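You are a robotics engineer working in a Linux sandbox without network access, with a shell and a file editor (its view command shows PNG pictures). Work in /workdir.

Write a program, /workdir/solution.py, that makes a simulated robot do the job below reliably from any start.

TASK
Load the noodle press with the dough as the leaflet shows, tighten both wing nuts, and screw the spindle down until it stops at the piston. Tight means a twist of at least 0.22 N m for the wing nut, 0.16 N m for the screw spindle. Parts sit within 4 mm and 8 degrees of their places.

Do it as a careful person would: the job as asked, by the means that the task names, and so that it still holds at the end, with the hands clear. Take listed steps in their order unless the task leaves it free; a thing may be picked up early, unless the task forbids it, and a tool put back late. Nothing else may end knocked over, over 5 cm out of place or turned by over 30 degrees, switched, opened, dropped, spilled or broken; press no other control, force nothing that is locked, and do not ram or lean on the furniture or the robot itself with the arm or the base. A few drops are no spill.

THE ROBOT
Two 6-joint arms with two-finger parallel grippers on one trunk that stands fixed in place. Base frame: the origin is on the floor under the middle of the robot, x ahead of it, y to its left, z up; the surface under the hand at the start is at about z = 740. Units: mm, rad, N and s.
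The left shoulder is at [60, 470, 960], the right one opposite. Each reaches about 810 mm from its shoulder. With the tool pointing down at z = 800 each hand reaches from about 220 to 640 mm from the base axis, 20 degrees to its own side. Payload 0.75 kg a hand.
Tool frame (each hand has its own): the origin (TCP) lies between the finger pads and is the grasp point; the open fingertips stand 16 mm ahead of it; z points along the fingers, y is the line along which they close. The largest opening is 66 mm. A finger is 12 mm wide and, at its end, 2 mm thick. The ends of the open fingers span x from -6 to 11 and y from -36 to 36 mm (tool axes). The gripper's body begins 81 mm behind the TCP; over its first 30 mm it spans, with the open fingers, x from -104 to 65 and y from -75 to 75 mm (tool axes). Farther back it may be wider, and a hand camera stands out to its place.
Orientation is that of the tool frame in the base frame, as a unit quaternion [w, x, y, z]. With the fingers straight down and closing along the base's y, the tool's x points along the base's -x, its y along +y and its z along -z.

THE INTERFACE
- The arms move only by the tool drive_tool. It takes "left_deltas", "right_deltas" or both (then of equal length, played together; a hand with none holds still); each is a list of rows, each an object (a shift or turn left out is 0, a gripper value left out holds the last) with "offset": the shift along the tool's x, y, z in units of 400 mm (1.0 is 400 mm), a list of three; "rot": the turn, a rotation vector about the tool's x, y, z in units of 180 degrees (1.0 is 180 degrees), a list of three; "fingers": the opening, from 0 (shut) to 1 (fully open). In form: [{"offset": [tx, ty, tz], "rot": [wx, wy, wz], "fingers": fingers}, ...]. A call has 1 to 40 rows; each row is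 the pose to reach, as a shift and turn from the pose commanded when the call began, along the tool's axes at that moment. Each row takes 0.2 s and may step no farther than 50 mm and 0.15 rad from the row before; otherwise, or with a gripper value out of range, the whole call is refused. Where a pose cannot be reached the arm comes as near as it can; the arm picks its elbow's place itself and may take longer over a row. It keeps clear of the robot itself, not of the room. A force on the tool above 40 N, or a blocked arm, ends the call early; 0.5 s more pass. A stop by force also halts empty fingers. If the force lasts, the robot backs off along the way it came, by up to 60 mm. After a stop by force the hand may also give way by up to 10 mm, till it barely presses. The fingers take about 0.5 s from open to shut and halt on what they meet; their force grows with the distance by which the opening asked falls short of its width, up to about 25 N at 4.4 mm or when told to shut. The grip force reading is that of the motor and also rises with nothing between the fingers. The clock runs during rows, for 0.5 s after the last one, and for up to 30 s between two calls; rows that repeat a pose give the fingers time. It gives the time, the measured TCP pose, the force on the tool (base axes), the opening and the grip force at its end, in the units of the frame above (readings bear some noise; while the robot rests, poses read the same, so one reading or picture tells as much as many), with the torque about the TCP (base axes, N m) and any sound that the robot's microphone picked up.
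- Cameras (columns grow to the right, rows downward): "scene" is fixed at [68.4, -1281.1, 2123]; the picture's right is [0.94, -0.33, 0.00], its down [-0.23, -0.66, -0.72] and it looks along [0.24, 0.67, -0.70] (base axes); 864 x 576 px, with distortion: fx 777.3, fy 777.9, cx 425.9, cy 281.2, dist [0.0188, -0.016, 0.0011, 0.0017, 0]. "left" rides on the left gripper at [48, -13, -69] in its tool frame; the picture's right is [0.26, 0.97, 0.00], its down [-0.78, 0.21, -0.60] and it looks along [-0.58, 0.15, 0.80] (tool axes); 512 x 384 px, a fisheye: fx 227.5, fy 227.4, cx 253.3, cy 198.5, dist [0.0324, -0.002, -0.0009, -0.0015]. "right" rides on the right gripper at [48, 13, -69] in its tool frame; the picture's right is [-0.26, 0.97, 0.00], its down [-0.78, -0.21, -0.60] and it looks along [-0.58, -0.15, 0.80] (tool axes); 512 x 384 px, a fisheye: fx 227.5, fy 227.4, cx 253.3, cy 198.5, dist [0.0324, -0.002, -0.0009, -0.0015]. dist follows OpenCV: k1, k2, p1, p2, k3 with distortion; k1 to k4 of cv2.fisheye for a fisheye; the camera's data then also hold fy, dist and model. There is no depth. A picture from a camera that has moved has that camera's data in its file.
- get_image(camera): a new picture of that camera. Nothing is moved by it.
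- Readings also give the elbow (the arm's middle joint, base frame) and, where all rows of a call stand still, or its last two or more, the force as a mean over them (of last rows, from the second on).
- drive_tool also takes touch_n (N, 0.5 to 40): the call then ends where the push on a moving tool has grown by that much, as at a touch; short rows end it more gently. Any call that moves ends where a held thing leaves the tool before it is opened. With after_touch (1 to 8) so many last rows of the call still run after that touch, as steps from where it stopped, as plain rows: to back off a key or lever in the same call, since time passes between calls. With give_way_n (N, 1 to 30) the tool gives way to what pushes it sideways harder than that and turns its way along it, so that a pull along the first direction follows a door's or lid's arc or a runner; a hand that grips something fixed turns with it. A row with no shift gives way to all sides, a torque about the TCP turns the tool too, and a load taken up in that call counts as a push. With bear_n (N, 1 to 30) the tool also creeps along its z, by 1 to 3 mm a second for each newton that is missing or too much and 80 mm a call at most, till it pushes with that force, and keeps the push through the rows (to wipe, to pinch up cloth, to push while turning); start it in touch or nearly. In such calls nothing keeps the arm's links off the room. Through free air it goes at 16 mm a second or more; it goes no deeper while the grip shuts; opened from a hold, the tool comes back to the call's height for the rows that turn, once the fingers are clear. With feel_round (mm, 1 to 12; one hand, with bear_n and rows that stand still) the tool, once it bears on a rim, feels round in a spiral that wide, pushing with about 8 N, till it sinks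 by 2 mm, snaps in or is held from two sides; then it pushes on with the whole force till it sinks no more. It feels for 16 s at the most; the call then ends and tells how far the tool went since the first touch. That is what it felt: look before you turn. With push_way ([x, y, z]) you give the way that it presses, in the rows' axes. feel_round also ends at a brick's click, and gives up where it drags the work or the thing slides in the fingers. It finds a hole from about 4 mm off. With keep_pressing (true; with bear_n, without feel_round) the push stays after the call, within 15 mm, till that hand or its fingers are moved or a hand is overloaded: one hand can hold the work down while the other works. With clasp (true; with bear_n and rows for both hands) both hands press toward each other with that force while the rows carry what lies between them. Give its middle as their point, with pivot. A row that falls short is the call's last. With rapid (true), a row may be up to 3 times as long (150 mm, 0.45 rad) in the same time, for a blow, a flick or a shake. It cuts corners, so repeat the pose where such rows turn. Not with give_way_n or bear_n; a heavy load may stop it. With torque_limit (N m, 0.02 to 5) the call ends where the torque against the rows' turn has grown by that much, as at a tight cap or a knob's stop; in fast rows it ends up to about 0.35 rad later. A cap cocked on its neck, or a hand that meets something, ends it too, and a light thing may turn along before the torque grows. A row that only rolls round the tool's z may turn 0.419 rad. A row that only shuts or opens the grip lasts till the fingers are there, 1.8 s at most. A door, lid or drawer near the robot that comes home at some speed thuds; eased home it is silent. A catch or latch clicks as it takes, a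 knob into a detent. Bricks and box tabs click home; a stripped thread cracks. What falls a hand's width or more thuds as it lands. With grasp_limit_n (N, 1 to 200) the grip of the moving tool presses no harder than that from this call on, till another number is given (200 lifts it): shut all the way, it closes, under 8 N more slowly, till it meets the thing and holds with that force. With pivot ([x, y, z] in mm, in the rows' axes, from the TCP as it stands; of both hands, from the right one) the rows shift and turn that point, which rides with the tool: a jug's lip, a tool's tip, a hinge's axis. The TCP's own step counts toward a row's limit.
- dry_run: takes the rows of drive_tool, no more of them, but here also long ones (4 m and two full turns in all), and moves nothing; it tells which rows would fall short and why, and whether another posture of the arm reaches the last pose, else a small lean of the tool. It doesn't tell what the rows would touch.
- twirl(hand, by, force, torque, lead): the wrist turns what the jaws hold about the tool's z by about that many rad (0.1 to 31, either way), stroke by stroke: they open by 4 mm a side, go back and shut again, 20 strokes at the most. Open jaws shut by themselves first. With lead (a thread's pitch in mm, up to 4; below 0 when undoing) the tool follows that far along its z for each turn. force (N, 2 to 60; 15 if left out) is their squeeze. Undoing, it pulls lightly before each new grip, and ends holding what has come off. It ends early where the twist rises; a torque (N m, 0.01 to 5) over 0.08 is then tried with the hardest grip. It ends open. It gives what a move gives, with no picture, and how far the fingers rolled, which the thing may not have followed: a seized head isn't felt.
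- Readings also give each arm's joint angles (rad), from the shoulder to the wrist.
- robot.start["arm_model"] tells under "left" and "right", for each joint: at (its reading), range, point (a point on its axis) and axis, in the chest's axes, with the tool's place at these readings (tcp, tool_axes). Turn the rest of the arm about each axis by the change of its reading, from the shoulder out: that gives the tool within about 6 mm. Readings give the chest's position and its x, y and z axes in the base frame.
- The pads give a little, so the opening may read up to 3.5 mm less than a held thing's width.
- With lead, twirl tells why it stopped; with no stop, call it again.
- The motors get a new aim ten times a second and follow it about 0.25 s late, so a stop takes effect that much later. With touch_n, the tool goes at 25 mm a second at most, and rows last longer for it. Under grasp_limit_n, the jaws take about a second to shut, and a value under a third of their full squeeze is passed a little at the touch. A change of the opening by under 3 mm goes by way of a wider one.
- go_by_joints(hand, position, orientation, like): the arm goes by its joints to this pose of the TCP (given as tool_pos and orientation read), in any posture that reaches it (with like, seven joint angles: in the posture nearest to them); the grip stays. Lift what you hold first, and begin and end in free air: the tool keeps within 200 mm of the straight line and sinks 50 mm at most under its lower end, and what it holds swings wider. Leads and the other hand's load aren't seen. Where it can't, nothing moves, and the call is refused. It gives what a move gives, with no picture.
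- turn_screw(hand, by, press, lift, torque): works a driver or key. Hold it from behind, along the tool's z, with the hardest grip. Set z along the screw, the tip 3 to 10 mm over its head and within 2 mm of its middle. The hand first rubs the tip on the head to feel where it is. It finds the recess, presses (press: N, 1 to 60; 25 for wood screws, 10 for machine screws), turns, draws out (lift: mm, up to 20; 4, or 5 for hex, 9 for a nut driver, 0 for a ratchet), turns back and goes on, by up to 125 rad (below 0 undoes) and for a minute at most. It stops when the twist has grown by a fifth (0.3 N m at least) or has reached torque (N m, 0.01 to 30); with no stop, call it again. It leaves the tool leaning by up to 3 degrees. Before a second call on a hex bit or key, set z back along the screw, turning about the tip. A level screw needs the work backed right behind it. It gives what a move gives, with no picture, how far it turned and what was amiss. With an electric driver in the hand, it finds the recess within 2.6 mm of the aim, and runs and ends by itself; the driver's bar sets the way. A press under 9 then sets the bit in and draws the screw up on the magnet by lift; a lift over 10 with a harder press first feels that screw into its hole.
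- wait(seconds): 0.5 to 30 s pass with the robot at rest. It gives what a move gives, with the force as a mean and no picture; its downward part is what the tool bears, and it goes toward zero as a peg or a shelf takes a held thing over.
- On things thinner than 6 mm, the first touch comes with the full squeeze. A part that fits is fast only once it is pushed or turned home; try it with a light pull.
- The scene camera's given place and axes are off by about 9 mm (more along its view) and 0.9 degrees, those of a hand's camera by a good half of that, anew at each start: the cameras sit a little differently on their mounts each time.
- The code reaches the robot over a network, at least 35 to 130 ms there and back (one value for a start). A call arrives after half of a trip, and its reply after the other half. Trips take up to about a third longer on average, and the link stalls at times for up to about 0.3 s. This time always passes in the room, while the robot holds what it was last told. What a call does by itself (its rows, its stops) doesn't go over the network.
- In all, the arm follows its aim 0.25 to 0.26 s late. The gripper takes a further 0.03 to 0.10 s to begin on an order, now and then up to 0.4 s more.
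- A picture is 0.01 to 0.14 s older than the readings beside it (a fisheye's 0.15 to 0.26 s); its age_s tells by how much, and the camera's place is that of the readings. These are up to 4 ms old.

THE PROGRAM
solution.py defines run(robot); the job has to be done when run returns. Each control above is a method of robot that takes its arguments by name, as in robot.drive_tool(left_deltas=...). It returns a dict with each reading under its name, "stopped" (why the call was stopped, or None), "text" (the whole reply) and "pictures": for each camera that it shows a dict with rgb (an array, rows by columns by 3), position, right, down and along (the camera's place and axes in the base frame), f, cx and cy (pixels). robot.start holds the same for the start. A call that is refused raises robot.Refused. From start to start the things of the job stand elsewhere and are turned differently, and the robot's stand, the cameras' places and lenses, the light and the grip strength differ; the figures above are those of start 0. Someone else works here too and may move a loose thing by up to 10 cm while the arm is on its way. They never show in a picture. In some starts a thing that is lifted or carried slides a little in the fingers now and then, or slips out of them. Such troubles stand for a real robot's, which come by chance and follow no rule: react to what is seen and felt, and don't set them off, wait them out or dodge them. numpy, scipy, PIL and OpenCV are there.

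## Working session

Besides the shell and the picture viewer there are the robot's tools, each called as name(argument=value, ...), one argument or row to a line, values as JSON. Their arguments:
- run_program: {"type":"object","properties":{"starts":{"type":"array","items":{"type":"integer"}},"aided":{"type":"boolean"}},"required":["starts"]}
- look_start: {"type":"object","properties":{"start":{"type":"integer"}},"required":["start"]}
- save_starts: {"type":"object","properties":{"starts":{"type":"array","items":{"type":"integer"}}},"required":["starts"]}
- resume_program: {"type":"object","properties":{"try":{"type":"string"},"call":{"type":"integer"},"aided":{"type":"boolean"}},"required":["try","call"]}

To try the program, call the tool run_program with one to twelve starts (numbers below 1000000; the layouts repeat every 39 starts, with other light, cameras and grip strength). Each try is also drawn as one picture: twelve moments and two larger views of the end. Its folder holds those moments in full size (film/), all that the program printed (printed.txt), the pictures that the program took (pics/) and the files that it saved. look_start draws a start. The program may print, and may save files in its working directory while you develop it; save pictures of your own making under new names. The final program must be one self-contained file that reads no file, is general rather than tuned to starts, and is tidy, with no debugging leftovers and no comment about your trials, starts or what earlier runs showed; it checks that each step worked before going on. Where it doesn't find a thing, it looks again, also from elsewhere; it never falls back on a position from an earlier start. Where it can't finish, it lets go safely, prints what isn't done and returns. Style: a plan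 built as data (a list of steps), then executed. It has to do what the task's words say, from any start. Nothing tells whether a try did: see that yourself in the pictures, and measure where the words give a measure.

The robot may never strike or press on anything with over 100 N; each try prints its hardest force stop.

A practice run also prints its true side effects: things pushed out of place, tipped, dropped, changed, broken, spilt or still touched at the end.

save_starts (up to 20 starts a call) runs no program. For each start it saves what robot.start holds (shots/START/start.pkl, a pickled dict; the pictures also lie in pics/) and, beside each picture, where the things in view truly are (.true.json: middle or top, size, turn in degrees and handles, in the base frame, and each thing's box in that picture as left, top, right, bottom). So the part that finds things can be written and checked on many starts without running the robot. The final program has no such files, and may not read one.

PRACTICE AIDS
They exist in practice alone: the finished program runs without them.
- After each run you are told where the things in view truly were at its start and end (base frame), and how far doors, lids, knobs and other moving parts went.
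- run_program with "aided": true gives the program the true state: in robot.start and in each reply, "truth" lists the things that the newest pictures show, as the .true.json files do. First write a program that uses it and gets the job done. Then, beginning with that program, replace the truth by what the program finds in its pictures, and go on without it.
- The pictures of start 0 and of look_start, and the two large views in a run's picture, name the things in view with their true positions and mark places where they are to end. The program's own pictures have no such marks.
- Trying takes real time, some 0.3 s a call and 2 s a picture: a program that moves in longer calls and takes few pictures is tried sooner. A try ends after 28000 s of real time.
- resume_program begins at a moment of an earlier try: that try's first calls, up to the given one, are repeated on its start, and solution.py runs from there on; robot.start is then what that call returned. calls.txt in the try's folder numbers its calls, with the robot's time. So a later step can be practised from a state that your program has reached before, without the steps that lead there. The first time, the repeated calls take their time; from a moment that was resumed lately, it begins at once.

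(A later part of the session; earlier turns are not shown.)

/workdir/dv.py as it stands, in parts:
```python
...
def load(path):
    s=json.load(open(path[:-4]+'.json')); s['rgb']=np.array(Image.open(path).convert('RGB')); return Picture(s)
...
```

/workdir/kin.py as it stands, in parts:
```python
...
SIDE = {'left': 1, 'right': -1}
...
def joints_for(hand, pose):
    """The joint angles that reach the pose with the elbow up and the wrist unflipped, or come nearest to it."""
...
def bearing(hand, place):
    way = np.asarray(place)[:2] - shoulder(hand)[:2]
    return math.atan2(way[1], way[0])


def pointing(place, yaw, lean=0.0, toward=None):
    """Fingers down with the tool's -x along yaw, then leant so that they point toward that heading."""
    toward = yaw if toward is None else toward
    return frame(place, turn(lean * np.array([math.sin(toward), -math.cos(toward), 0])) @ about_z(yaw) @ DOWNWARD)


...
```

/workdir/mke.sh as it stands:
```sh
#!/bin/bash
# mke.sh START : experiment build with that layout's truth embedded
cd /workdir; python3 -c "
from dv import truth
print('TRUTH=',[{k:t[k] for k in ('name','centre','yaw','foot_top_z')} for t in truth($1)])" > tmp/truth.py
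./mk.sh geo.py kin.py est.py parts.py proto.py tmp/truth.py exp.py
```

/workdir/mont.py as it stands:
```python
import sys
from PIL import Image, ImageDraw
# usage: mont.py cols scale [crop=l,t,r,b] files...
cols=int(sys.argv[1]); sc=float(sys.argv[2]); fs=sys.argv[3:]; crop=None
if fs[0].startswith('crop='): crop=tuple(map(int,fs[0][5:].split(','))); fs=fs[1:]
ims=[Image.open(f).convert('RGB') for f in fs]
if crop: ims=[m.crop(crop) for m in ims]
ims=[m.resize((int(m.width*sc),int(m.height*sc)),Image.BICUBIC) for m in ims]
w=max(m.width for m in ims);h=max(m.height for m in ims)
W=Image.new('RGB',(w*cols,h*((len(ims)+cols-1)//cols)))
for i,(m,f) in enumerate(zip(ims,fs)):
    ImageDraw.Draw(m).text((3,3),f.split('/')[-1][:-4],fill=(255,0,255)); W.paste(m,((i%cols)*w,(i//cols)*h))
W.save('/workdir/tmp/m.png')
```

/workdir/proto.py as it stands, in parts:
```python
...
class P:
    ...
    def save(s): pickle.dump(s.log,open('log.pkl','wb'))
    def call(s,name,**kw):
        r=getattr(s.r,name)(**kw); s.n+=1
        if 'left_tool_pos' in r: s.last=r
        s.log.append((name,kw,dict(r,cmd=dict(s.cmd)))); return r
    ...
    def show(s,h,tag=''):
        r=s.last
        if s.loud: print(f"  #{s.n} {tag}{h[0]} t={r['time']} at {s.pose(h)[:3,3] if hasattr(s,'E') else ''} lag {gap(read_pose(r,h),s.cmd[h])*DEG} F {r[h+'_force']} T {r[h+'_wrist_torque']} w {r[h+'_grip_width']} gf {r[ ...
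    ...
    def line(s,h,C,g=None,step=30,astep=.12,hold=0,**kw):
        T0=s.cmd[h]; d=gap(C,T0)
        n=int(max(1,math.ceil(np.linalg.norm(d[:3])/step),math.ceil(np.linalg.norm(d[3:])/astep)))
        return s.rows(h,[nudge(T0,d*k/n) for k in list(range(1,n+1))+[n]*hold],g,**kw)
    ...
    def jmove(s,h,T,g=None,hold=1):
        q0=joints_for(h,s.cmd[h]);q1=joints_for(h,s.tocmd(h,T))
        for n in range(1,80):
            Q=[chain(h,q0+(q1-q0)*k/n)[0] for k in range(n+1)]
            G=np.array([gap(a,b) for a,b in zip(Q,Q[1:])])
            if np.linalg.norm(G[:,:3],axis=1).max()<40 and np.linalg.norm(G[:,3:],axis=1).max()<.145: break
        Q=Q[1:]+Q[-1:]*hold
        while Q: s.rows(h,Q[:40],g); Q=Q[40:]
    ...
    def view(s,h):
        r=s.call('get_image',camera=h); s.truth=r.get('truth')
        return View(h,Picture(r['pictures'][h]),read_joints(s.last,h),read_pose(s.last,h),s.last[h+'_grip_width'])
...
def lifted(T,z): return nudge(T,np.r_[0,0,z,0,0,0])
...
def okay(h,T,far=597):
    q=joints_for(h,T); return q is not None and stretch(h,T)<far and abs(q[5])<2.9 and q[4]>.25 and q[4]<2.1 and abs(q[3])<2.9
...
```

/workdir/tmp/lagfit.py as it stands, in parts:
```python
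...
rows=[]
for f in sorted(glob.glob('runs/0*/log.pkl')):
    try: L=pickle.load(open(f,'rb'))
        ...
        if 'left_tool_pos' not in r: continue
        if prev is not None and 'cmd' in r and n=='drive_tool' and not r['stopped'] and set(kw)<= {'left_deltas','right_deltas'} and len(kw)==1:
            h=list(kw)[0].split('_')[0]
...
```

View /workdir/tmp/m1.png

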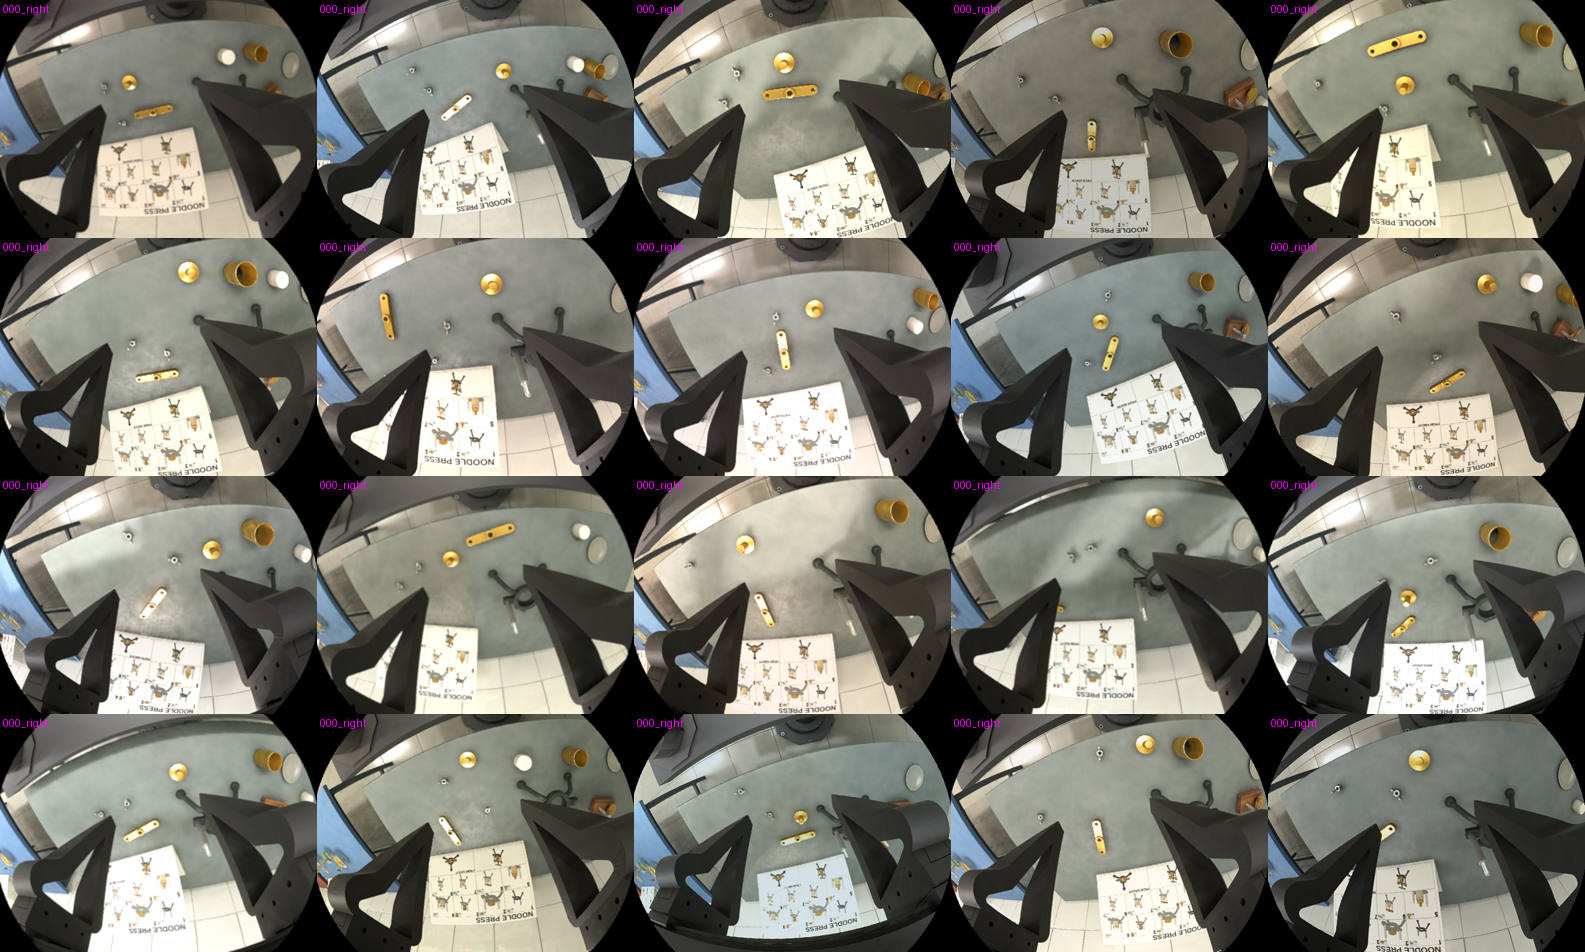

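```bash
cd /workdir && sed -i "s/and 'cmd' in r and n==/and 'cmd' in r and isinstance(r['cmd']['left'],np.ndarray) and n==/" tmp/lagfit.py && python3 tmp/lagfit.py; cat tmp/plot.py
```

```text
734
(0, 'left') 45
  q 1   +1: n  9 med   -2.5 sd  2.2  -1: n 12 med   -1.2 sd  1.1
  q 2   +1: n 18 med   -8.3 sd  3.5  -1: n 20 med   13.0 sd  9.8
  q 3   +1: n 19 med   -2.9 sd  6.4  -1: n 19 med   10.8 sd  8.2
  q 4   +1: n 13 med    8.7 sd  6.0  -1: n  8 med    4.3 sd  5.3
  q 5   +1: n 16 med   -2.3 sd  7.3  -1: n 19 med    1.2 sd  5.2
  q 6   +1: n 21 med   -8.2 sd  6.9  -1: n 12 med    2.8 sd  3.5
(0, 'right') 205
  q 1   +1: n 22 med   -2.8 sd  3.5  -1: n 21 med    1.2 sd  3.7
  q 2   +1: n 25 med   -5.5 sd  4.6  -1: n 26 med   17.5 sd 10.9
  q 3   +1: n 30 med  -11.9 sd  6.6  -1: n 28 med    7.3 sd  8.0
  q 4   +1: n 25 med   -0.4 sd  5.2  -1: n 21 med    5.6 sd  2.7
  q 5   +1: n 32 med    2.7 sd  5.8  -1: n 39 med    4.3 sd  6.3
  q 6   +1: n 26 med   -6.8 sd  4.2  -1: n 29 med    3.1 sd  3.9
(4, 'left') 31
  q 1   +1: n  8 med   -5.5 sd  1.9  -1: n  7 med   -5.6 sd  5.8
  q 2   +1: n 14 med   -7.7 sd  3.2  -1: n  9 med    6.6 sd  5.1
  q 3   +1: n  9 med   -1.8 sd  4.6  -1: n  9 med    4.1 sd 10.3
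  q 4   +1: n 10 med   18.1 sd 15.3  -1: n 12 med   22.5 sd 34.2
  q 5   +1: n  9 med    4.2 sd  6.2  -1: n 15 med    2.3 sd  5.8
  q 6   +1: n 13 med  -24.1 sd 33.0  -1: n 10 med   -7.5 sd 16.0
(4, 'right') 112
  q 1   +1: n 10 med   -4.8 sd  4.2  -1: n 16 med    1.8 sd  6.5
  q 2   +1: n 32 med   -4.7 sd  4.6  -1: n 23 med   15.1 sd  6.7
  q 3   +1: n 27 med   -7.3 sd  6.3  -1: n 28 med    6.4 sd  6.4
  q 4   +1: n 15 med   -7.7 sd 11.3  -1: n 12 med   -3.2 sd  8.7
  q 5   +1: n 27 med    0.6 sd  6.7  -1: n 41 med    3.2 sd  5.0
  q 6   +1: n 26 med  -11.8 sd  3.7  -1: n 42 med    6.9 sd  8.2
(8, 'left') 132
  q 1   +1: n 16 med   -4.9 sd  2.9  -1: n 22 med   -2.3 sd  6.5
  q 2   +1: n 47 med   -5.5 sd  5.2  -1: n 39 med    9.3 sd  8.7
  q 3   +1: n 45 med   -4.0 sd  6.2  -1: n 36 med    7.4 sd 10.2
  q 4   +1: n 23 med    7.6 sd 10.9  -1: n 21 med    6.3 sd  7.4
  q 5   +1: n 34 med    0.6 sd  7.0  -1: n 61 med   -0.0 sd  4.7
  q 6   +1: n 36 med   -6.9 sd  7.1  -1: n 28 med    0.2 sd  6.8
(8, 'right') 59
  q 1   +1: n 14 med   -2.5 sd  3.2  -1: n 15 med    3.0 sd  4.1
  q 2   +1: n 24 med   -3.9 sd  7.6  -1: n 20 med    7.5 sd  9.4
  q 3   +1: n 21 med   -6.8 sd  4.3  -1: n 21 med    6.2 sd 11.1
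  q 4   +1: n 15 med   -3.9 sd 12.6  -1: n 18 med   -8.8 sd  6.1
  q 5   +1: n 17 med   -1.4 sd  9.6  -1: n 30 med    5.3 sd  3.9
  q 6   +1: n 22 med   -4.1 sd  5.6  -1: n 21 med    6.1 sd  3.8
(16, 'left') 36
  q 1   +1: n  7 med   -1.7 sd  4.7  -1: n 10 med   -1.9 sd  4.5
  q 2   +1: n 15 med   -9.2 sd  5.7  -1: n 14 med   17.6 sd  6.1
  q 3   +1: n 17 med   -7.4 sd  8.8  -1: n 14 med   11.5 sd  7.8
  q 4   +1: n 11 med    6.7 sd  2.3  -1: n  7 med    3.6 sd  3.5
  q 5   +1: n 14 med   -3.3 sd  9.1  -1: n 16 med    4.2 sd  6.5
  q 6   +1: n 19 med  -10.2 sd  6.8  -1: n  7 med    1.6 sd  3.0
(16, 'right') 42
  q 1   +1: n 12 med   -3.8 sd  2.5  -1: n 12 med   -0.8 sd  3.7
  q 2   +1: n 17 med   -6.6 sd  7.5  -1: n 18 med    9.6 sd  5.3
  q 3   +1: n 16 med   -4.4 sd  6.0  -1: n 19 med   11.4 sd  6.3
  q 4   +1: n  8 med    4.7 sd  8.0  -1: n  9 med    4.9 sd  5.0
  q 5   +1: n 15 med   -4.0 sd 10.2  -1: n 20 med    1.1 sd  4.2
  q 6   +1: n 16 med   -5.2 sd  2.8  -1: n 13 med    0.1 sd  2.7
(35, 'left') 36
  q 1   +1: n  9 med   -5.5 sd  1.5  -1: n  9 med    0.4 sd  4.0
  q 2   +1: n 17 med   -0.3 sd  9.5  -1: n 13 med   19.8 sd 10.8
  q 3   +1: n 15 med   -7.4 sd  5.4  -1: n 15 med    5.6 sd  9.0
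  q 4   +1: n  7 med    6.2 sd  5.3  -1: n  8 med   10.7 sd  3.5
  q 5   +1: n 14 med    1.7 sd  8.9  -1: n 17 med    4.1 sd  5.3
  q 6   +1: n 19 med   -8.0 sd  4.2  -1: n  8 med    0.5 sd  5.1
(35, 'right') 36
  q 1   +1: n  8 med   -2.5 sd  3.6  -1: n 10 med    1.2 sd  1.5
  q 2   +1: n 16 med   -6.9 sd  5.3  -1: n 14 med   13.9 sd 10.5
  q 3   +1: n 14 med   -6.4 sd  7.8  -1: n 16 med   12.0 sd  9.3
  q 4   +1: n  6 med    1.8 sd  4.4  -1: n 10 med    5.8 sd  3.0
  q 5   +1: n 13 med   -0.1 sd 10.4  -1: n 17 med    6.0 sd  5.7
  q 6   +1: n 15 med   -6.4 sd  8.0  -1: n 11 med    2.1 sd  4.1
import numpy as np, cv2
COL=[(0,0,0),(220,0,0),(0,0,220),(0,150,0),(200,120,0),(150,0,150)]
def panel(series,w=780,h=260,title='',xs=None):
    im=np.full((h,w,3),255,np.uint8)
    lo=min(np.nanmin(s) for s in series); hi=max(np.nanmax(s) for s in series)+1e-9
    X=[np.arange(len(s)) for s in series] if xs is None else xs
    x0=min(np.min(x) for x in X); x1=max(np.max(x) for x in X)+1e-9
    fy=lambda v:int(h-15-(v-lo)/(hi-lo)*(h-30)); fx=lambda v:int(45+(v-x0)/(x1-x0)*(w-55))
    st=10**np.floor(np.log10((hi-lo)/3)); st*= (1 if (hi-lo)/st<8 else 2 if (hi-lo)/st<16 else 5)
    for v in np.arange(np.ceil(lo/st)*st,hi,st):
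        cv2.line(im,(45,fy(v)),(w,fy(v)),(220,220,220),1); cv2.putText(im,f'{v:.4g}',(0,fy(v)+4),0,.38,(0,0,0),1)
    sx=10**np.floor(np.log10((x1-x0)/3)); sx*=(1 if (x1-x0)/sx<12 else 2 if (x1-x0)/sx<20 else 5)
    for v in np.arange(np.ceil(x0/sx)*sx,x1,sx):
        cv2.line(im,(fx(v),0),(fx(v),h-12),(220,220,220),1); cv2.putText(im,f'{v:.4g}',(fx(v)-8,h-2),0,.38,(0,0,0),1)
    for s,x,c in zip(series,X,COL):
        p=np.array([(fx(a),fy(b)) for a,b in zip(x,s)])
        cv2.polylines(im,[p],False,c,1,cv2.LINE_AA)
        for a in p: cv2.circle(im,tuple(map(int,a)),1,c,-1)
    cv2.putText(im,title,(60,14),0,.5,(0,0,0),1)
    return im
```

```bash
cd /workdir && cat > tmp/lagfit2.py <<'E'
import pickle,numpy as np
np.set_printoptions(precision=2,suppress=True,linewidth=200)
R=pickle.load(open('tmp/lags.pkl','rb'))
keys=sorted({(r['st'],r['h']) for r in R})
def rob(A,y):
    w=np.ones(len(y))
    for _ in range(20):
        x=np.linalg.lstsq(A*w[:,None],y*w,rcond=None)[0]; e=y-A@x; s=1.48*np.median(abs(e)); w=1/np.sqrt(1+(e/(1.5*s))**2)**2
    return x,s,e
for j in range(6):
  for thr,nm in((.008,1),(.04,1)):
    rs=[r for r in R if abs(r['d'][j])>thr and abs(r['lag'][j])<.06 and r['n']>=nm]
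    y=np.array([r['lag'][j]*1000 for r in rs]); sg=np.array([np.sign(r['d'][j]) for r in rs])
    t={1:lambda r:[r['t2'][1]/500,r['t2'][2]/500,r['t2'][0]/500],2:lambda r:[r['t3'][0]/300,r['t3'][1]/300],3:lambda r:[r['t4'][0]/200],4:lambda r:[r['t5'][0]/200]}.get(j,lambda r:[])
    T=np.array([t(r) for r in rs]).reshape(len(rs),-1)
    C=np.array([[(r['st'],r['h'])==k for k in keys] for r in rs],float)
    A=np.column_stack([sg,T,sg[:,None]*np.abs(T),C]); x,s,e=rob(A,y); n=T.shape[1]
    print('q',j+1,'thr',thr,'n',len(rs),'sd %.1f'%s,'fric %.1f'%x[0],'sag',x[1:1+n],'fric*',x[1+n:1+2*n],'const',x[1+2*n:])
E
python3 tmp/lagfit2.py
```

```text
q 1 thr 0.008 n 249 sd 3.6 fric -1.9 sag [] fric* [] const [-2.35 -1.12 -3.85 -1.08 -3.42  0.87 -2.39 -2.42 -3.03 -0.92]
q 1 thr 0.04 n 193 sd 3.6 fric -1.5 sag [] fric* [] const [-2.14 -1.29 -5.03 -0.43 -4.01  0.61 -2.26 -2.42 -3.12 -0.8 ]
q 2 thr 0.008 n 421 sd 3.9 fric -6.1 sag [28.49 -2.6   4.42] fric* [-4.83 -0.39 -5.08] const [-20.09 -16.61 -18.59 -14.86 -18.94 -17.01 -19.41 -15.57 -14.25 -18.07]
q 2 thr 0.04 n 327 sd 3.7 fric -7.4 sag [33.45 -3.22  2.41] fric* [-7.99  3.94 -6.69] const [-23.24 -19.57 -22.05 -17.14 -22.1  -20.31 -22.91 -18.43 -17.31 -21.44]
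q 3 thr 0.008 n 418 sd 6.7 fric -17.2 sag [ 6.42 -7.44] fric* [18.78 -7.56] const [ 6.92 -0.    4.97  0.67  4.8   1.95  4.09  6.55  0.79  5.41]
q 3 thr 0.04 n 345 sd 6.4 fric -23.4 sag [  6.28 -11.87] fric* [23.08 -6.12] const [11.99  7.77 10.74  6.61 10.72  7.13  9.47 11.43  5.4  11.02]
q 4 thr 0.008 n 255 sd 6.5 fric -0.8 sag [-2.31] fric* [-6.1] const [ 6.79  2.18 19.18 -8.18  4.63 -8.06  6.12  3.97  8.71  3.77]
q 4 thr 0.04 n 117 sd 4.1 fric -0.8 sag [4.67] fric* [4.2] const [ 2.78  2.21 20.03  4.91  1.61 -9.71  5.4   2.07 10.66  4.32]
q 5 thr 0.008 n 466 sd 5.5 fric -0.7 sag [10.03] fric* [-1.7] const [-3.2   1.41  0.1   1.49 -1.17  2.11 -0.58 -1.64  0.2   1.89]
q 5 thr 0.04 n 355 sd 5.5 fric -2.4 sag [15.09] fric* [2.31] const [-4.97 -2.29 -0.67 -0.05 -2.51  0.26 -2.81 -3.   -0.61  0.88]
q 6 thr 0.008 n 391 sd 6.1 fric -5.2 sag [] fric* [] const [ -2.04  -1.32 -16.12  -2.13  -2.59   1.12  -4.09  -1.92  -3.23  -2.36]
q 6 thr 0.04 n 298 sd 6.0 fric -5.2 sag [] fric* [] const [ -2.02  -1.23 -16.14   2.89  -3.47   1.17  -4.45  -1.98  -3.33  -2.13]
```

```bash
cd /workdir && cat > exp.py <<'E'
def quat(T):
    x,y,z,w=Rotation.from_matrix(T[:3,:3]).as_quat(); return [w,x,y,z]
def anchor(d,h,T):
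    q=joints_for(h,T); d.cmd[h]=T
    d.call('go_by_joints',hand=h,position=list(T[:3,3]),orientation=quat(T),like=list(np.insert(q,2,0))); d.show(h,'anchor ')
def run(robot):
    d=P(robot); d.loud=False
    for h in SIDE: anchor(d,h,pointing((330,SIDE[h]*380,1050),0))
    for h in SIDE:
        s=SIDE[h]
        for x,y,z,yaw,lean in ((400,140,1050,-25,0),(440,340,1050,-10,0),(330,260,1050,-60,0),(540,280,1040,-110,.15),(520,150,1040,10,.3)):
            T=pointing((x,s*y,z),R(yaw)*s,lean,bearing(h,(x,s*y)))
            d.jmove(h,T,8/66); d.view(h)
        d.jmove(h,pointing((330,s*380,1050),0))
    d.save()
    if abs(robot.start['left_tool_pos'][0]*10)%3>=1: return
    h='left'; rng=np.random.default_rng(1); d.loud=True
    d.show(h,'back '); anchor(d,h,pointing((330,380,1050),0)); d.loud=False
    for k in range(14):
        while 1:
            b=rng.uniform(-.3,0); r=rng.uniform(300,680); lean=rng.choice([0,0,.3,.7,.9]); flip=rng.choice([0,1]); a=b+rng.uniform(-.6,.6)
            T=pointing((60+r*math.cos(b),470+r*math.sin(b),rng.uniform(900,960)),a+flip*math.pi,lean,a)
            if okay(h,T) and okay(h,lifted(T,50),600): break
        d.jmove(h,lifted(T,50)); d.line(h,lifted(T,20),step=10); d.line(h,T,step=7); d.line(h,lifted(T,-5)); d.line(h,lifted(T,30)); d.line(h,T,step=7)
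    d.loud=True; d.jmove(h,pointing((330,380,1050),0)); anchor(d,h,pointing((330,380,1050),0))
    d.save()
E
./mke.sh 0; python3 - <<'E'
import pickle
for s in (0,1,3,4,6,7,8,9,14,18,25,27,29,35): print(s, abs(pickle.load(open(f'/workdir/shots/{s}/start.pkl','rb'))['left_tool_pos'][0]*10)%3, end='; ')
E
```

```text
0 1.0; 1 0.0; 3 0.0; 4 1.0; 6 1.0; 7 2.0; 8 0.0; 9 2.0; 14 2.0; 18 2.0; 25 0.0; 27 1.0; 29 0.0; 35 0.0; 
```

run_program(
  starts=[1,4,6,7,8,9,14,18,25,27,29,35],
  aided=true,
)

```text
start 1: the program ran to its end; ended at 176 s after 112 calls; force stops 0; side effects: none; picture: runs/029_start1/film.png
truly, at the start (base frame, mm): noodle disc middle [487.0, 247.0, 782.0], turned 130.0 degrees; press barrel middle [327.0, 129.0, 775.0], turned 129.0 degrees; rice dough roll middle [341.0, 29.0, 762.0], turned -78.0 degrees; piston middle [392.0, -276.0, 762.0], turned -158.0 degrees; bridge bar middle [508.0, -220.0, 750.0], turned 95.0 degrees; wing nut middle [389.0, -364.0, 752.0], turned -179.0 degrees; wing nut middle [539.0, -337.0, 752.0], turned 48.0 degrees; screw spindle middle [525.0, 201.0, 786.0], turned 40.0 degrees; press stand middle [494.0, 20.0, 844.0], turned -90.0 degrees; parts block middle [506.0, 224.0, 760.0], turned -50.0 degrees; steel saucer middle [370.0, 340.0, 745.0], turned 90.0 degrees
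truly, at the end (base frame, mm): noodle disc middle [487.0, 247.0, 782.0], turned 130.0 degrees; press barrel middle [327.0, 129.0, 775.0], turned 129.0 degrees; rice dough roll middle [341.0, 29.0, 762.0], turned -78.0 degrees; piston middle [392.0, -276.0, 762.0], turned -158.0 degrees; bridge bar middle [508.0, -220.0, 750.0], turned 95.0 degrees; wing nut middle [389.0, -364.0, 752.0], turned -179.0 degrees; wing nut middle [539.0, -337.0, 752.0], turned 48.0 degrees; screw spindle middle [525.0, 201.0, 786.0], turned 40.0 degrees; steel saucer middle [370.0, 340.0, 745.0], turned 90.0 degrees; parts block middle [506.0, 224.0, 760.0], turned -50.0 degrees
  #24 back l t=32.9 at  lag [-1.   -1.8  -6.6   0.34  1.15  0.11] F [2.3, -1.4, -0.4] T [-0.01, -0.02, 0.04] w 8.2 gf 0.0  
  #25 anchor l t=33.6 at  lag [-1.5  -1.6  -6.6   0.46  1.26  0.  ] F [1.1, -0.8, -1.3] T [-0.02, -0.08, 0.04] w 8.2 gf 0.1  
  #111 l t=175.0 at  lag [-2.5   1.5  -9.3   0.34  1.6   0.11] F [0.2, 0.0, -2.5] T [-0.06, -0.04, -0.04] w 8.2 gf 0.1  
  #112 anchor l t=175.8 at  lag [-2.4   1.5  -9.1   0.34  1.6   0.23] F [-1.3, -0.2, -2.0] T [-0.03, 0.03, -0.07] w 8.2 gf 0.0

start 4: the program ran to its end; ended at 34 s after 24 calls; force stops 0; side effects: none; picture: runs/029_start4/film.png
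truly, at the start (base frame, mm): noodle disc middle [559.0, 244.0, 782.0], turned 63.0 degrees; press barrel middle [441.0, 329.0, 775.0], turned -95.0 degrees; rice dough roll middle [290.0, -57.0, 762.0], turned 172.0 degrees; piston middle [316.0, -261.0, 762.0], turned 74.0 degrees; bridge bar middle [461.0, -400.0, 750.0], turned 159.0 degrees; wing nut middle [515.0, -182.0, 752.0], turned -90.0 degrees; wing nut middle [362.0, -321.0, 752.0], turned 179.0 degrees; screw spindle middle [531.0, 190.0, 786.0], turned -27.0 degrees; press stand middle [444.0, -30.0, 844.0], turned -90.0 degrees; steel saucer middle [320.0, 290.0, 745.0], turned 90.0 degrees; parts block middle [545.0, 217.0, 760.0], turned -117.0 degrees; leaflet middle [673.0, -211.0, 873.0], turned -85.0 degrees
truly, at the end (base frame, mm): noodle disc middle [559.0, 244.0, 782.0], turned 63.0 degrees; press barrel middle [441.0, 329.0, 775.0], turned -95.0 degrees; rice dough roll middle [290.0, -57.0, 762.0], turned 172.0 degrees; piston middle [316.0, -261.0, 762.0], turned 74.0 degrees; bridge bar middle [461.0, -400.0, 750.0], turned 159.0 degrees; wing nut middle [515.0, -182.0, 752.0], turned -90.0 degrees; wing nut middle [362.0, -321.0, 752.0], turned 179.0 degrees; screw spindle middle [531.0, 190.0, 786.0], turned -27.0 degrees; steel saucer middle [320.0, 290.0, 745.0], turned 90.0 degrees; parts block middle [545.0, 217.0, 760.0], turned -117.0 degrees; press stand middle [444.0, -30.0, 844.0], turned -90.0 degrees; leaflet middle [673.0, -211.0, 873.0], turned -85.0 degrees

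start 6: the program ran to its end; ended at 33 s after 24 calls; force stops 0; side effects: none; picture: runs/029_start6/film.png
truly, at the start (base frame, mm): noodle disc middle [576.0, 330.0, 782.0], turned 102.0 degrees; press barrel middle [316.0, 149.0, 775.0], turned 85.0 degrees; rice dough roll middle [414.0, 474.0, 762.0], turned 160.0 degrees; piston middle [411.0, -186.0, 762.0], turned -58.0 degrees; bridge bar middle [303.0, -178.0, 750.0], turned 91.0 degrees; wing nut middle [465.0, -265.0, 752.0], turned -166.0 degrees; wing nut middle [328.0, -446.0, 752.0], turned 155.0 degrees; screw spindle middle [589.0, 271.0, 786.0], turned 12.0 degrees; press stand middle [494.0, 20.0, 844.0], turned -90.0 degrees; steel saucer middle [370.0, 340.0, 745.0], turned 90.0 degrees; parts block middle [583.0, 301.0, 760.0], turned -78.0 degrees; leaflet middle [661.0, -362.0, 873.0], turned -85.0 degrees
truly, at the end (base frame, mm): noodle disc middle [576.0, 330.0, 782.0], turned 102.0 degrees; press barrel middle [316.0, 149.0, 775.0], turned 85.0 degrees; rice dough roll middle [414.0, 474.0, 762.0], turned 160.0 degrees; piston middle [411.0, -186.0, 762.0], turned -58.0 degrees; bridge bar middle [303.0, -178.0, 750.0], turned 91.0 degrees; wing nut middle [465.0, -265.0, 752.0], turned -166.0 degrees; wing nut middle [328.0, -446.0, 752.0], turned 155.0 degrees; screw spindle middle [589.0, 271.0, 786.0], turned 12.0 degrees; steel saucer middle [370.0, 340.0, 745.0], turned 90.0 degrees; leaflet middle [661.0, -362.0, 873.0], turned -85.0 degrees; parts block middle [583.0, 301.0, 760.0], turned -78.0 degrees

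start 7: the program ran to its end; ended at 32 s after 24 calls; force stops 0; side effects: none; picture: runs/029_start7/film.png
truly, at the start (base frame, mm): noodle disc middle [669.0, 189.0, 782.0], turned 80.0 degrees; press barrel middle [319.0, 46.0, 775.0], turned -153.0 degrees; rice dough roll middle [341.0, 171.0, 762.0], turned -100.0 degrees; piston middle [299.0, -62.0, 762.0], turned -105.0 degrees; bridge bar middle [566.0, -223.0, 750.0], turned 87.0 degrees; wing nut middle [492.0, -168.0, 752.0], turned 7.0 degrees; wing nut middle [435.0, -252.0, 752.0], turned 123.0 degrees; screw spindle middle [659.0, 130.0, 786.0], turned -10.0 degrees; press stand middle [494.0, 20.0, 844.0], turned -90.0 degrees; steel saucer middle [370.0, 340.0, 745.0], turned 90.0 degrees
truly, at the end (base frame, mm): noodle disc middle [669.0, 189.0, 782.0], turned 80.0 degrees; press barrel middle [319.0, 46.0, 775.0], turned -153.0 degrees; rice dough roll middle [341.0, 171.0, 762.0], turned -100.0 degrees; piston middle [299.0, -62.0, 762.0], turned -105.0 degrees; bridge bar middle [566.0, -223.0, 750.0], turned 87.0 degrees; wing nut middle [492.0, -168.0, 752.0], turned 7.0 degrees; wing nut middle [435.0, -252.0, 752.0], turned 123.0 degrees; screw spindle middle [659.0, 130.0, 786.0], turned -10.0 degrees; steel saucer middle [370.0, 340.0, 745.0], turned 90.0 degrees; press stand middle [494.0, 20.0, 844.0], turned -90.0 degrees

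start 8: the program ran to its end; ended at 176 s after 112 calls; force stops 0; side effects: none; picture: runs/029_start8/film.png
truly, at the start (base frame, mm): noodle disc middle [523.0, 286.0, 782.0], turned 63.0 degrees; press barrel middle [438.0, 491.0, 775.0], turned 98.0 degrees; rice dough roll middle [304.0, 146.0, 762.0], turned -131.0 degrees; piston middle [277.0, 12.0, 762.0], turned -149.0 degrees; bridge bar middle [370.0, -188.0, 750.0], turned -177.0 degrees; wing nut middle [475.0, -69.0, 752.0], turned 38.0 degrees; wing nut middle [527.0, -277.0, 752.0], turned 167.0 degrees; screw spindle middle [496.0, 233.0, 786.0], turned -27.0 degrees; press stand middle [444.0, 70.0, 844.0], turned -90.0 degrees; parts block middle [510.0, 260.0, 760.0], turned -117.0 degrees; leaflet middle [699.0, -178.0, 873.0], turned -86.0 degrees; steel saucer middle [320.0, 390.0, 745.0], turned 90.0 degrees
truly, at the end (base frame, mm): noodle disc middle [523.0, 286.0, 782.0], turned 63.0 degrees; press barrel middle [438.0, 491.0, 775.0], turned 98.0 degrees; rice dough roll middle [304.0, 146.0, 762.0], turned -131.0 degrees; piston middle [277.0, 12.0, 762.0], turned -149.0 degrees; bridge bar middle [370.0, -188.0, 750.0], turned -177.0 degrees; wing nut middle [475.0, -69.0, 752.0], turned 38.0 degrees; wing nut middle [527.0, -277.0, 752.0], turned 167.0 degrees; screw spindle middle [496.0, 233.0, 786.0], turned -27.0 degrees; steel saucer middle [320.0, 390.0, 745.0], turned 90.0 degrees; parts block middle [510.0, 260.0, 760.0], turned -117.0 degrees; press stand middle [444.0, 70.0, 844.0], turned -90.0 degrees
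  #24 back l t=32.8 at  lag [ 0.3  -0.1  -5.2   0.23  1.15  0.11] F [2.3, -1.7, 1.0] T [0.0, 0.03, 0.07] w 7.7 gf 0.1  
  #25 anchor l t=33.6 at  lag [ 0.7  -0.2  -5.2   0.23  1.15  0.11] F [3.7, -1.3, 2.0] T [0.03, 0.04, -0.02] w 7.7 gf 0.1  
  #111 l t=175.6 at  lag [ -3.3    1.6  -10.1    0.46   1.83   0.  ] F [-0.3, 0.6, -3.4] T [-0.04, -0.04, -0.11] w 7.7 gf 0.2  
  #112 anchor l t=176.3 at  lag [-2.4   1.2  -9.1   0.34  1.72  0.  ] F [-0.2, 0.5, -2.5] T [-0.02, -0.01, -0.06] w 7.7 gf 0.2

start 9: the program ran to its end; ended at 33 s after 24 calls; force stops 0; side effects: none; picture: runs/029_start9/film.png
truly, at the start (base frame, mm): noodle disc middle [621.0, 295.0, 782.0], turned 73.0 degrees; press barrel middle [676.0, 128.0, 775.0], turned 99.0 degrees; rice dough roll middle [300.0, 405.0, 762.0], turned -106.0 degrees; piston middle [335.0, -66.0, 762.0], turned 175.0 degrees; bridge bar middle [350.0, -358.0, 750.0], turned -18.0 degrees; wing nut middle [416.0, -193.0, 752.0], turned -3.0 degrees; wing nut middle [520.0, -266.0, 752.0], turned 129.0 degrees; screw spindle middle [603.0, 238.0, 786.0], turned -17.0 degrees; press stand middle [494.0, 20.0, 844.0], turned -90.0 degrees; leaflet middle [660.0, -308.0, 873.0], turned -91.0 degrees; steel saucer middle [370.0, 340.0, 745.0], turned 90.0 degrees
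truly, at the end (base frame, mm): noodle disc middle [621.0, 295.0, 782.0], turned 73.0 degrees; press barrel middle [676.0, 128.0, 775.0], turned 99.0 degrees; rice dough roll middle [300.0, 405.0, 762.0], turned -106.0 degrees; piston middle [335.0, -66.0, 762.0], turned 175.0 degrees; bridge bar middle [350.0, -358.0, 750.0], turned -18.0 degrees; wing nut middle [416.0, -193.0, 752.0], turned -3.0 degrees; wing nut middle [520.0, -266.0, 752.0], turned 129.0 degrees; screw spindle middle [603.0, 238.0, 786.0], turned -17.0 degrees; steel saucer middle [370.0, 340.0, 745.0], turned 90.0 degrees; leaflet middle [660.0, -308.0, 873.0], turned -91.0 degrees; parts block middle [612.0, 266.0, 760.0], turned -107.0 degrees; press stand middle [494.0, 20.0, 844.0], turned -90.0 degrees

start 14: the program ran to its end; ended at 35 s after 24 calls; force stops 0; side effects: none; picture: runs/029_start14/film.png
truly, at the start (base frame, mm): noodle disc middle [542.0, 307.0, 782.0], turned 65.0 degrees; press barrel middle [631.0, 148.0, 775.0], turned -167.0 degrees; rice dough roll middle [298.0, 231.0, 762.0], turned -134.0 degrees; piston middle [349.0, -181.0, 762.0], turned 144.0 degrees; bridge bar middle [296.0, -57.0, 750.0], turned -78.0 degrees; wing nut middle [350.0, -288.0, 752.0], turned 157.0 degrees; wing nut middle [402.0, -384.0, 752.0], turned 160.0 degrees; screw spindle middle [517.0, 253.0, 786.0], turned -25.0 degrees; press stand middle [494.0, 20.0, 844.0], turned -90.0 degrees
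truly, at the end (base frame, mm): noodle disc middle [542.0, 307.0, 782.0], turned 65.0 degrees; press barrel middle [631.0, 148.0, 775.0], turned -167.0 degrees; rice dough roll middle [298.0, 231.0, 762.0], turned -134.0 degrees; piston middle [349.0, -181.0, 762.0], turned 144.0 degrees; bridge bar middle [296.0, -57.0, 750.0], turned -78.0 degrees; wing nut middle [350.0, -288.0, 752.0], turned 157.0 degrees; wing nut middle [402.0, -384.0, 752.0], turned 160.0 degrees; screw spindle middle [517.0, 253.0, 786.0], turned -25.0 degrees; steel saucer middle [370.0, 340.0, 745.0], turned 90.0 degrees; parts block middle [530.0, 280.0, 760.0], turned -115.0 degrees; leaflet middle [698.0, -376.0, 873.0], turned -105.0 degrees; press stand middle [494.0, 20.0, 844.0], turned -90.0 degrees

start 18: the program ran to its end; ended at 33 s after 24 calls; force stops 0; side effects: none; picture: runs/029_start18/film.png
truly, at the start (base frame, mm): noodle disc middle [634.0, 195.0, 782.0], turned 83.0 degrees; press barrel middle [355.0, -1.0, 775.0], turned -155.0 degrees; rice dough roll middle [538.0, 328.0, 762.0], turned -180.0 degrees; piston middle [507.0, -248.0, 762.0], turned -11.0 degrees; bridge bar middle [635.0, -307.0, 750.0], turned 128.0 degrees; wing nut middle [406.0, -159.0, 752.0], turned 102.0 degrees; wing nut middle [444.0, -304.0, 752.0], turned 47.0 degrees; screw spindle middle [627.0, 135.0, 786.0], turned -7.0 degrees; press stand middle [544.0, -30.0, 844.0], turned -90.0 degrees; steel saucer middle [420.0, 290.0, 745.0], turned 90.0 degrees
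truly, at the end (base frame, mm): noodle disc middle [634.0, 195.0, 782.0], turned 83.0 degrees; press barrel middle [355.0, -1.0, 775.0], turned -155.0 degrees; rice dough roll middle [538.0, 328.0, 762.0], turned -180.0 degrees; piston middle [507.0, -248.0, 762.0], turned -11.0 degrees; bridge bar middle [635.0, -307.0, 750.0], turned 128.0 degrees; wing nut middle [406.0, -159.0, 752.0], turned 102.0 degrees; wing nut middle [444.0, -304.0, 752.0], turned 47.0 degrees; screw spindle middle [627.0, 135.0, 786.0], turned -7.0 degrees; steel saucer middle [420.0, 290.0, 745.0], turned 90.0 degrees

start 25: the program ran to its end; ended at 182 s after 112 calls; force stops 0; side effects: none; picture: runs/029_start25/film.png
truly, at the start (base frame, mm): noodle disc middle [543.0, 225.0, 782.0], turned 86.0 degrees; press barrel middle [691.0, 114.0, 775.0], turned -109.0 degrees; rice dough roll middle [654.0, 335.0, 762.0], turned 71.0 degrees; piston middle [483.0, -188.0, 762.0], turned 0.0 degrees; bridge bar middle [566.0, -222.0, 750.0], turned 94.0 degrees; wing nut middle [445.0, -290.0, 752.0], turned 39.0 degrees; wing nut middle [333.0, -355.0, 752.0], turned -95.0 degrees; screw spindle middle [539.0, 165.0, 786.0], turned -4.0 degrees; press stand middle [544.0, -30.0, 844.0], turned -90.0 degrees; steel saucer middle [420.0, 290.0, 745.0], turned 90.0 degrees; parts block middle [541.0, 195.0, 760.0], turned -94.0 degrees
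truly, at the end (base frame, mm): noodle disc middle [543.0, 225.0, 782.0], turned 86.0 degrees; press barrel middle [691.0, 114.0, 775.0], turned -109.0 degrees; rice dough roll middle [654.0, 335.0, 762.0], turned 71.0 degrees; piston middle [483.0, -188.0, 762.0], turned 0.0 degrees; bridge bar middle [566.0, -222.0, 750.0], turned 94.0 degrees; wing nut middle [445.0, -290.0, 752.0], turned 39.0 degrees; wing nut middle [333.0, -355.0, 752.0], turned -95.0 degrees; screw spindle middle [539.0, 165.0, 786.0], turned -4.0 degrees; steel saucer middle [420.0, 290.0, 745.0], turned 90.0 degrees; parts block middle [541.0, 195.0, 760.0], turned -94.0 degrees
  #24 back l t=34.2 at  lag [ 1.5  -3.1  -4.9   0.46  1.15 -0.11] F [2.5, -1.4, 1.1] T [-0.02, -0.04, 0.03] w 8.8 gf 0.1  
  #25 anchor l t=35.0 at  lag [ 0.5  -2.4  -5.2   0.46  1.03 -0.23] F [4.6, -2.5, 1.9] T [-0.02, 0.06, 0.08] w 8.8 gf 0.1  
  #111 l t=181.3 at  lag [ -3.     2.2  -11.9    0.46   2.06  -0.11] F [0.5, -0.4, -2.8] T [-0.07, -0.06, -0.01] w 8.8 gf 0.0  
  #112 anchor l t=182.2 at  lag [-2.3   2.   -9.7   0.46  1.83 -0.11] F [-1.3, 0.2, -3.2] T [-0.07, -0.06, -0.04] w 8.8 gf 0.1

start 27: the program ran to its end; ended at 33 s after 24 calls; force stops 0; side effects: none; picture: runs/029_start27/film.png
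truly, at the start (base frame, mm): noodle disc middle [605.0, 245.0, 782.0], turned 60.0 degrees; press barrel middle [426.0, 99.0, 775.0], turned -38.0 degrees; rice dough roll middle [381.0, -83.0, 762.0], turned -74.0 degrees; piston middle [385.0, -173.0, 762.0], turned 121.0 degrees; bridge bar middle [552.0, -508.0, 750.0], turned 152.0 degrees; wing nut middle [371.0, -293.0, 752.0], turned 33.0 degrees; wing nut middle [452.0, -322.0, 752.0], turned 42.0 degrees; screw spindle middle [575.0, 193.0, 786.0], turned -30.0 degrees; press stand middle [544.0, -80.0, 844.0], turned -90.0 degrees; steel saucer middle [420.0, 240.0, 745.0], turned 90.0 degrees; parts block middle [590.0, 219.0, 760.0], turned -120.0 degrees; leaflet middle [794.0, -307.0, 873.0], turned -97.0 degrees
truly, at the end (base frame, mm): noodle disc middle [605.0, 245.0, 782.0], turned 60.0 degrees; press barrel middle [426.0, 99.0, 775.0], turned -38.0 degrees; rice dough roll middle [381.0, -83.0, 762.0], turned -74.0 degrees; piston middle [385.0, -173.0, 762.0], turned 121.0 degrees; bridge bar middle [552.0, -508.0, 750.0], turned 152.0 degrees; wing nut middle [371.0, -293.0, 752.0], turned 33.0 degrees; wing nut middle [452.0, -322.0, 752.0], turned 42.0 degrees; screw spindle middle [575.0, 193.0, 786.0], turned -30.0 degrees; steel saucer middle [420.0, 240.0, 745.0], turned 90.0 degrees; press stand middle [544.0, -80.0, 844.0], turned -90.0 degrees; parts block middle [590.0, 219.0, 760.0], turned -120.0 degrees

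start 29: the program ran to its end; ended at 178 s after 112 calls; force stops 0; side effects: none; picture: runs/029_start29/film.png
truly, at the start (base frame, mm): noodle disc middle [605.0, 294.0, 782.0], turned 75.0 degrees; press barrel middle [362.0, 58.0, 775.0], turned -92.0 degrees; rice dough roll middle [450.0, 17.0, 762.0], turned 35.0 degrees; piston middle [497.0, -212.0, 762.0], turned -148.0 degrees; bridge bar middle [657.0, -239.0, 750.0], turned -90.0 degrees; wing nut middle [527.0, -137.0, 752.0], turned -24.0 degrees; wing nut middle [478.0, -347.0, 752.0], turned -65.0 degrees; screw spindle middle [589.0, 236.0, 786.0], turned -15.0 degrees; press stand middle [594.0, 20.0, 844.0], turned -90.0 degrees; steel saucer middle [470.0, 340.0, 745.0], turned 90.0 degrees; parts block middle [597.0, 265.0, 760.0], turned -105.0 degrees
truly, at the end (base frame, mm): noodle disc middle [605.0, 294.0, 782.0], turned 75.0 degrees; press barrel middle [362.0, 58.0, 775.0], turned -92.0 degrees; rice dough roll middle [450.0, 17.0, 762.0], turned 35.0 degrees; piston middle [497.0, -212.0, 762.0], turned -148.0 degrees; bridge bar middle [657.0, -239.0, 750.0], turned -90.0 degrees; wing nut middle [527.0, -137.0, 752.0], turned -24.0 degrees; wing nut middle [478.0, -347.0, 752.0], turned -65.0 degrees; screw spindle middle [589.0, 236.0, 786.0], turned -15.0 degrees; steel saucer middle [470.0, 340.0, 745.0], turned 90.0 degrees; parts block middle [597.0, 265.0, 760.0], turned -105.0 degrees
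  #24 back l t=33.4 at  lag [-0.7  -3.4  -5.3   0.46  1.03  0.  ] F [2.0, -1.5, 0.2] T [-0.01, -0.06, 0.05] w 7.1 gf 0.1  
  #25 anchor l t=34.2 at  lag [-0.2  -1.8  -5.4   0.46  1.03  0.  ] F [3.6, -2.1, 1.3] T [0.03, 0.07, 0.05] w 7.1 gf 0.0  
  #111 l t=177.5 at  lag [-5.    1.9  -8.9   0.46  1.83  0.23] F [-0.6, 1.4, -3.4] T [-0.07, -0.09, -0.05] w 7.1 gf 0.0  
  #112 anchor l t=178.3 at  lag [-3.5   1.4  -6.7   0.34  1.38  0.23] F [-4.3, 1.8, -2.3] T [-0.06, 0.06, -0.02] w 7.1 gf 0.1

start 35: the program ran to its end; ended at 182 s after 112 calls; force stops 0; side effects: none; picture: runs/029_start35/film.png
truly, at the start (base frame, mm): noodle disc middle [648.0, 314.0, 782.0], turned 119.0 degrees; press barrel middle [415.0, -7.0, 775.0], turned -67.0 degrees; rice dough roll middle [397.0, 212.0, 762.0], turned -165.0 degrees; piston middle [459.0, -99.0, 762.0], turned -13.0 degrees; bridge bar middle [446.0, -324.0, 750.0], turned -3.0 degrees; wing nut middle [490.0, -216.0, 752.0], turned -82.0 degrees; wing nut middle [564.0, -348.0, 752.0], turned 109.0 degrees; screw spindle middle [677.0, 261.0, 786.0], turned 29.0 degrees; press stand middle [594.0, 20.0, 844.0], turned -90.0 degrees
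truly, at the end (base frame, mm): noodle disc middle [648.0, 314.0, 782.0], turned 119.0 degrees; press barrel middle [415.0, -7.0, 775.0], turned -67.0 degrees; rice dough roll middle [397.0, 212.0, 762.0], turned -165.0 degrees; piston middle [459.0, -99.0, 762.0], turned -13.0 degrees; bridge bar middle [446.0, -324.0, 750.0], turned -3.0 degrees; wing nut middle [490.0, -216.0, 752.0], turned -82.0 degrees; wing nut middle [564.0, -348.0, 752.0], turned 109.0 degrees; screw spindle middle [677.0, 261.0, 786.0], turned 29.0 degrees; steel saucer middle [470.0, 340.0, 745.0], turned 90.0 degrees
  #24 back l t=34.0 at  lag [ 0.   -1.8  -5.8   0.46  1.26  0.23] F [2.2, -1.0, 1.1] T [-0.02, 0.05, 0.0] w 6.9 gf 0.1  
  #25 anchor l t=34.8 at  lag [-0.1  -1.8  -5.8   0.46  1.26  0.23] F [2.5, -1.9, 1.4] T [-0.01, 0.01, 0.05] w 6.9 gf 0.1  
  #111 l t=180.8 at  lag [ -3.2    1.9  -11.1    0.46   1.83  -0.11] F [1.3, 0.4, -3.9] T [-0.05, -0.05, -0.06] w 6.9 gf 0.1  
  #112 anchor l t=181.6 at  lag [-2.3   1.4  -9.    0.46  1.49 -0.11] F [-0.6, 0.9, -3.3] T [-0.04, -0.02, -0.05] w 6.9 gf 0.0
```

```bash
cd /workdir && sed -i "s#runs/0\*/log.pkl#runs/029*/log.pkl#" tmp/lagfit.py && python3 tmp/lagfit.py | head -1 && python3 tmp/lagfit2.py | cut -c1-220 && python3 mont.py 5 0.62 runs/029_start29/pics/0[0-2][1-9]_[lr]*.png runs/029_start29/pics/0[12]0_[lr]*.png runs/029_start27/pics/0[0-2][1-9]_[lr]*.png runs/029_start27/pics/0[12]0_[lr]*.png; ls runs/029_start29/pics
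```

```text
574
q 1 thr 0.008 n 219 sd 2.9 fric -4.3 sag [] fric* [] const [-0.13  0.57  1.27 -0.49  0.45  0.96 -0.2  -0.8   0.08 -3.36  2.25  1.43  0.13 -0.25 -0.13  0.05 -0.94  0.66  0.29  1.43  0.54  0.32  0.37 -0.21]
q 1 thr 0.04 n 214 sd 2.9 fric -4.4 sag [] fric* [] const [-0.05  0.75  1.27 -0.48  0.46  1.03 -0.14 -0.82  0.04 -3.36  2.21  1.63  0.18 -0.24 -0.1  -0.02 -1.13  0.63  0.4   1.35  0.71  0.25  0.7  -0.18]
q 2 thr 0.008 n 492 sd 2.9 fric -1.4 sag [11.1  -4.59 24.  ] fric* [-9.31 -1.4  -3.37] const [ 5.64  4.44  5.19  4.24  6.32  7.7   3.4   7.48  4.74  5.62  7.58  1.98  6.91  5.27  5.08  4.42  4.63 10.65  2.31  7.18  4.72 
q 2 thr 0.04 n 294 sd 2.8 fric -2.8 sag [ 8.84  0.58 22.01] fric* [-12.45   2.16  -1.13] const [ 3.24  1.28  2.35  1.72  3.58  5.28  0.61  4.62  1.74  3.16  4.63 -0.89  5.06  2.47  2.74  2.07  1.84  8.27  0.    4.28  2.2
q 3 thr 0.008 n 532 sd 4.1 fric 3.4 sag [33.02 13.71] fric* [-9.35 -2.63] const [-33.59 -39.48 -39.71 -36.38 -37.69 -35.25 -32.95 -41.67 -32.84 -40.79 -33.01 -29.72 -34.9  -37.82 -35.27 -28.85 -31.85 -38.17 -34.87 -36.77
q 3 thr 0.04 n 376 sd 4.5 fric 10.7 sag [35.49 12.3 ] fric* [-14.52  -4.65] const [-34.64 -40.02 -40.79 -37.6  -38.89 -36.46 -33.99 -42.67 -33.9  -41.64 -34.08 -31.04 -36.13 -38.93 -36.3  -30.25 -30.78 -39.78 -36.12 -38.
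q 4 thr 0.008 n 328 sd 5.2 fric -2.5 sag [5.82] fric* [-6.7] const [-0.   -0.    0.   -0.    0.    0.    0.    0.   -1.09  0.    0.    0.    0.    0.    0.    0.    1.74  0.    0.    0.   -0.32  0.   -1.3   0.  ]
q 4 thr 0.04 n 227 sd 5.5 fric -2.9 sag [7.46] fric* [-7.5] const [-0.11 -0.    0.   -0.   -0.    0.    0.    0.   -1.1   0.    0.    0.    0.    0.    0.    0.    2.58  0.    0.    0.   -0.2   0.   -1.54  0.  ]
q 5 thr 0.008 n 541 sd 3.9 fric -1.9 sag [0.71] fric* [-2.02] const [-0.52 -4.04 -3.13 -0.45  1.63 -2.69  0.75  2.51 -0.19  0.65 -3.8  -4.31  0.83  1.06 -0.99 -4.05 -0.15  2.78  2.99 -0.86  2.23  3.93  0.47 -1.21]
q 5 thr 0.04 n 402 sd 3.9 fric -1.9 sag [-2.22] fric* [-2.5] const [ 0.18 -3.82 -3.27 -0.85  0.29  0.56  0.9   2.54  0.67  4.71 -3.01 -4.    0.65  0.69 -1.45 -4.67  0.15  2.11  2.94 -1.41  2.88  3.27  1.48 -1.42]
q 6 thr 0.008 n 475 sd 5.1 fric -6.0 sag [] fric* [] const [ 0.95  3.22  1.91  1.33 -1.97  0.38  3.2  -1.25  1.54  0.76  2.52  0.27  0.54 -1.85  0.55 -0.25 -1.42  2.46 -1.8   2.57  1.62  0.89  1.39  1.54]
q 6 thr 0.04 n 364 sd 5.0 fric -6.6 sag [] fric* [] const [ 0.63  0.29  1.46  0.33 -2.22  0.11  2.84 -1.66  2.21 -0.46  2.23  0.53 -0.95 -2.78  0.17 -0.54 -1.58  1.45 -2.13  1.49  1.54  0.34  2.05  0.49]
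000_left.json
000_left.png
000_right.json
000_right.png
000_scene.json
000_scene.png
005_left.json
005_left.png
007_left.json
007_left.png
009_left.json
009_left.png
012_left.json
012_left.png
014_left.json
014_left.png
018_right.json
018_right.png
020_right.json
020_right.png
023_right.json
023_right.png
025_right.json
025_right.png
028_right.json
028_right.pngException ignored on flushing sys.stdout:
BrokenPipeError: [Errno 32] Broken pipe
```

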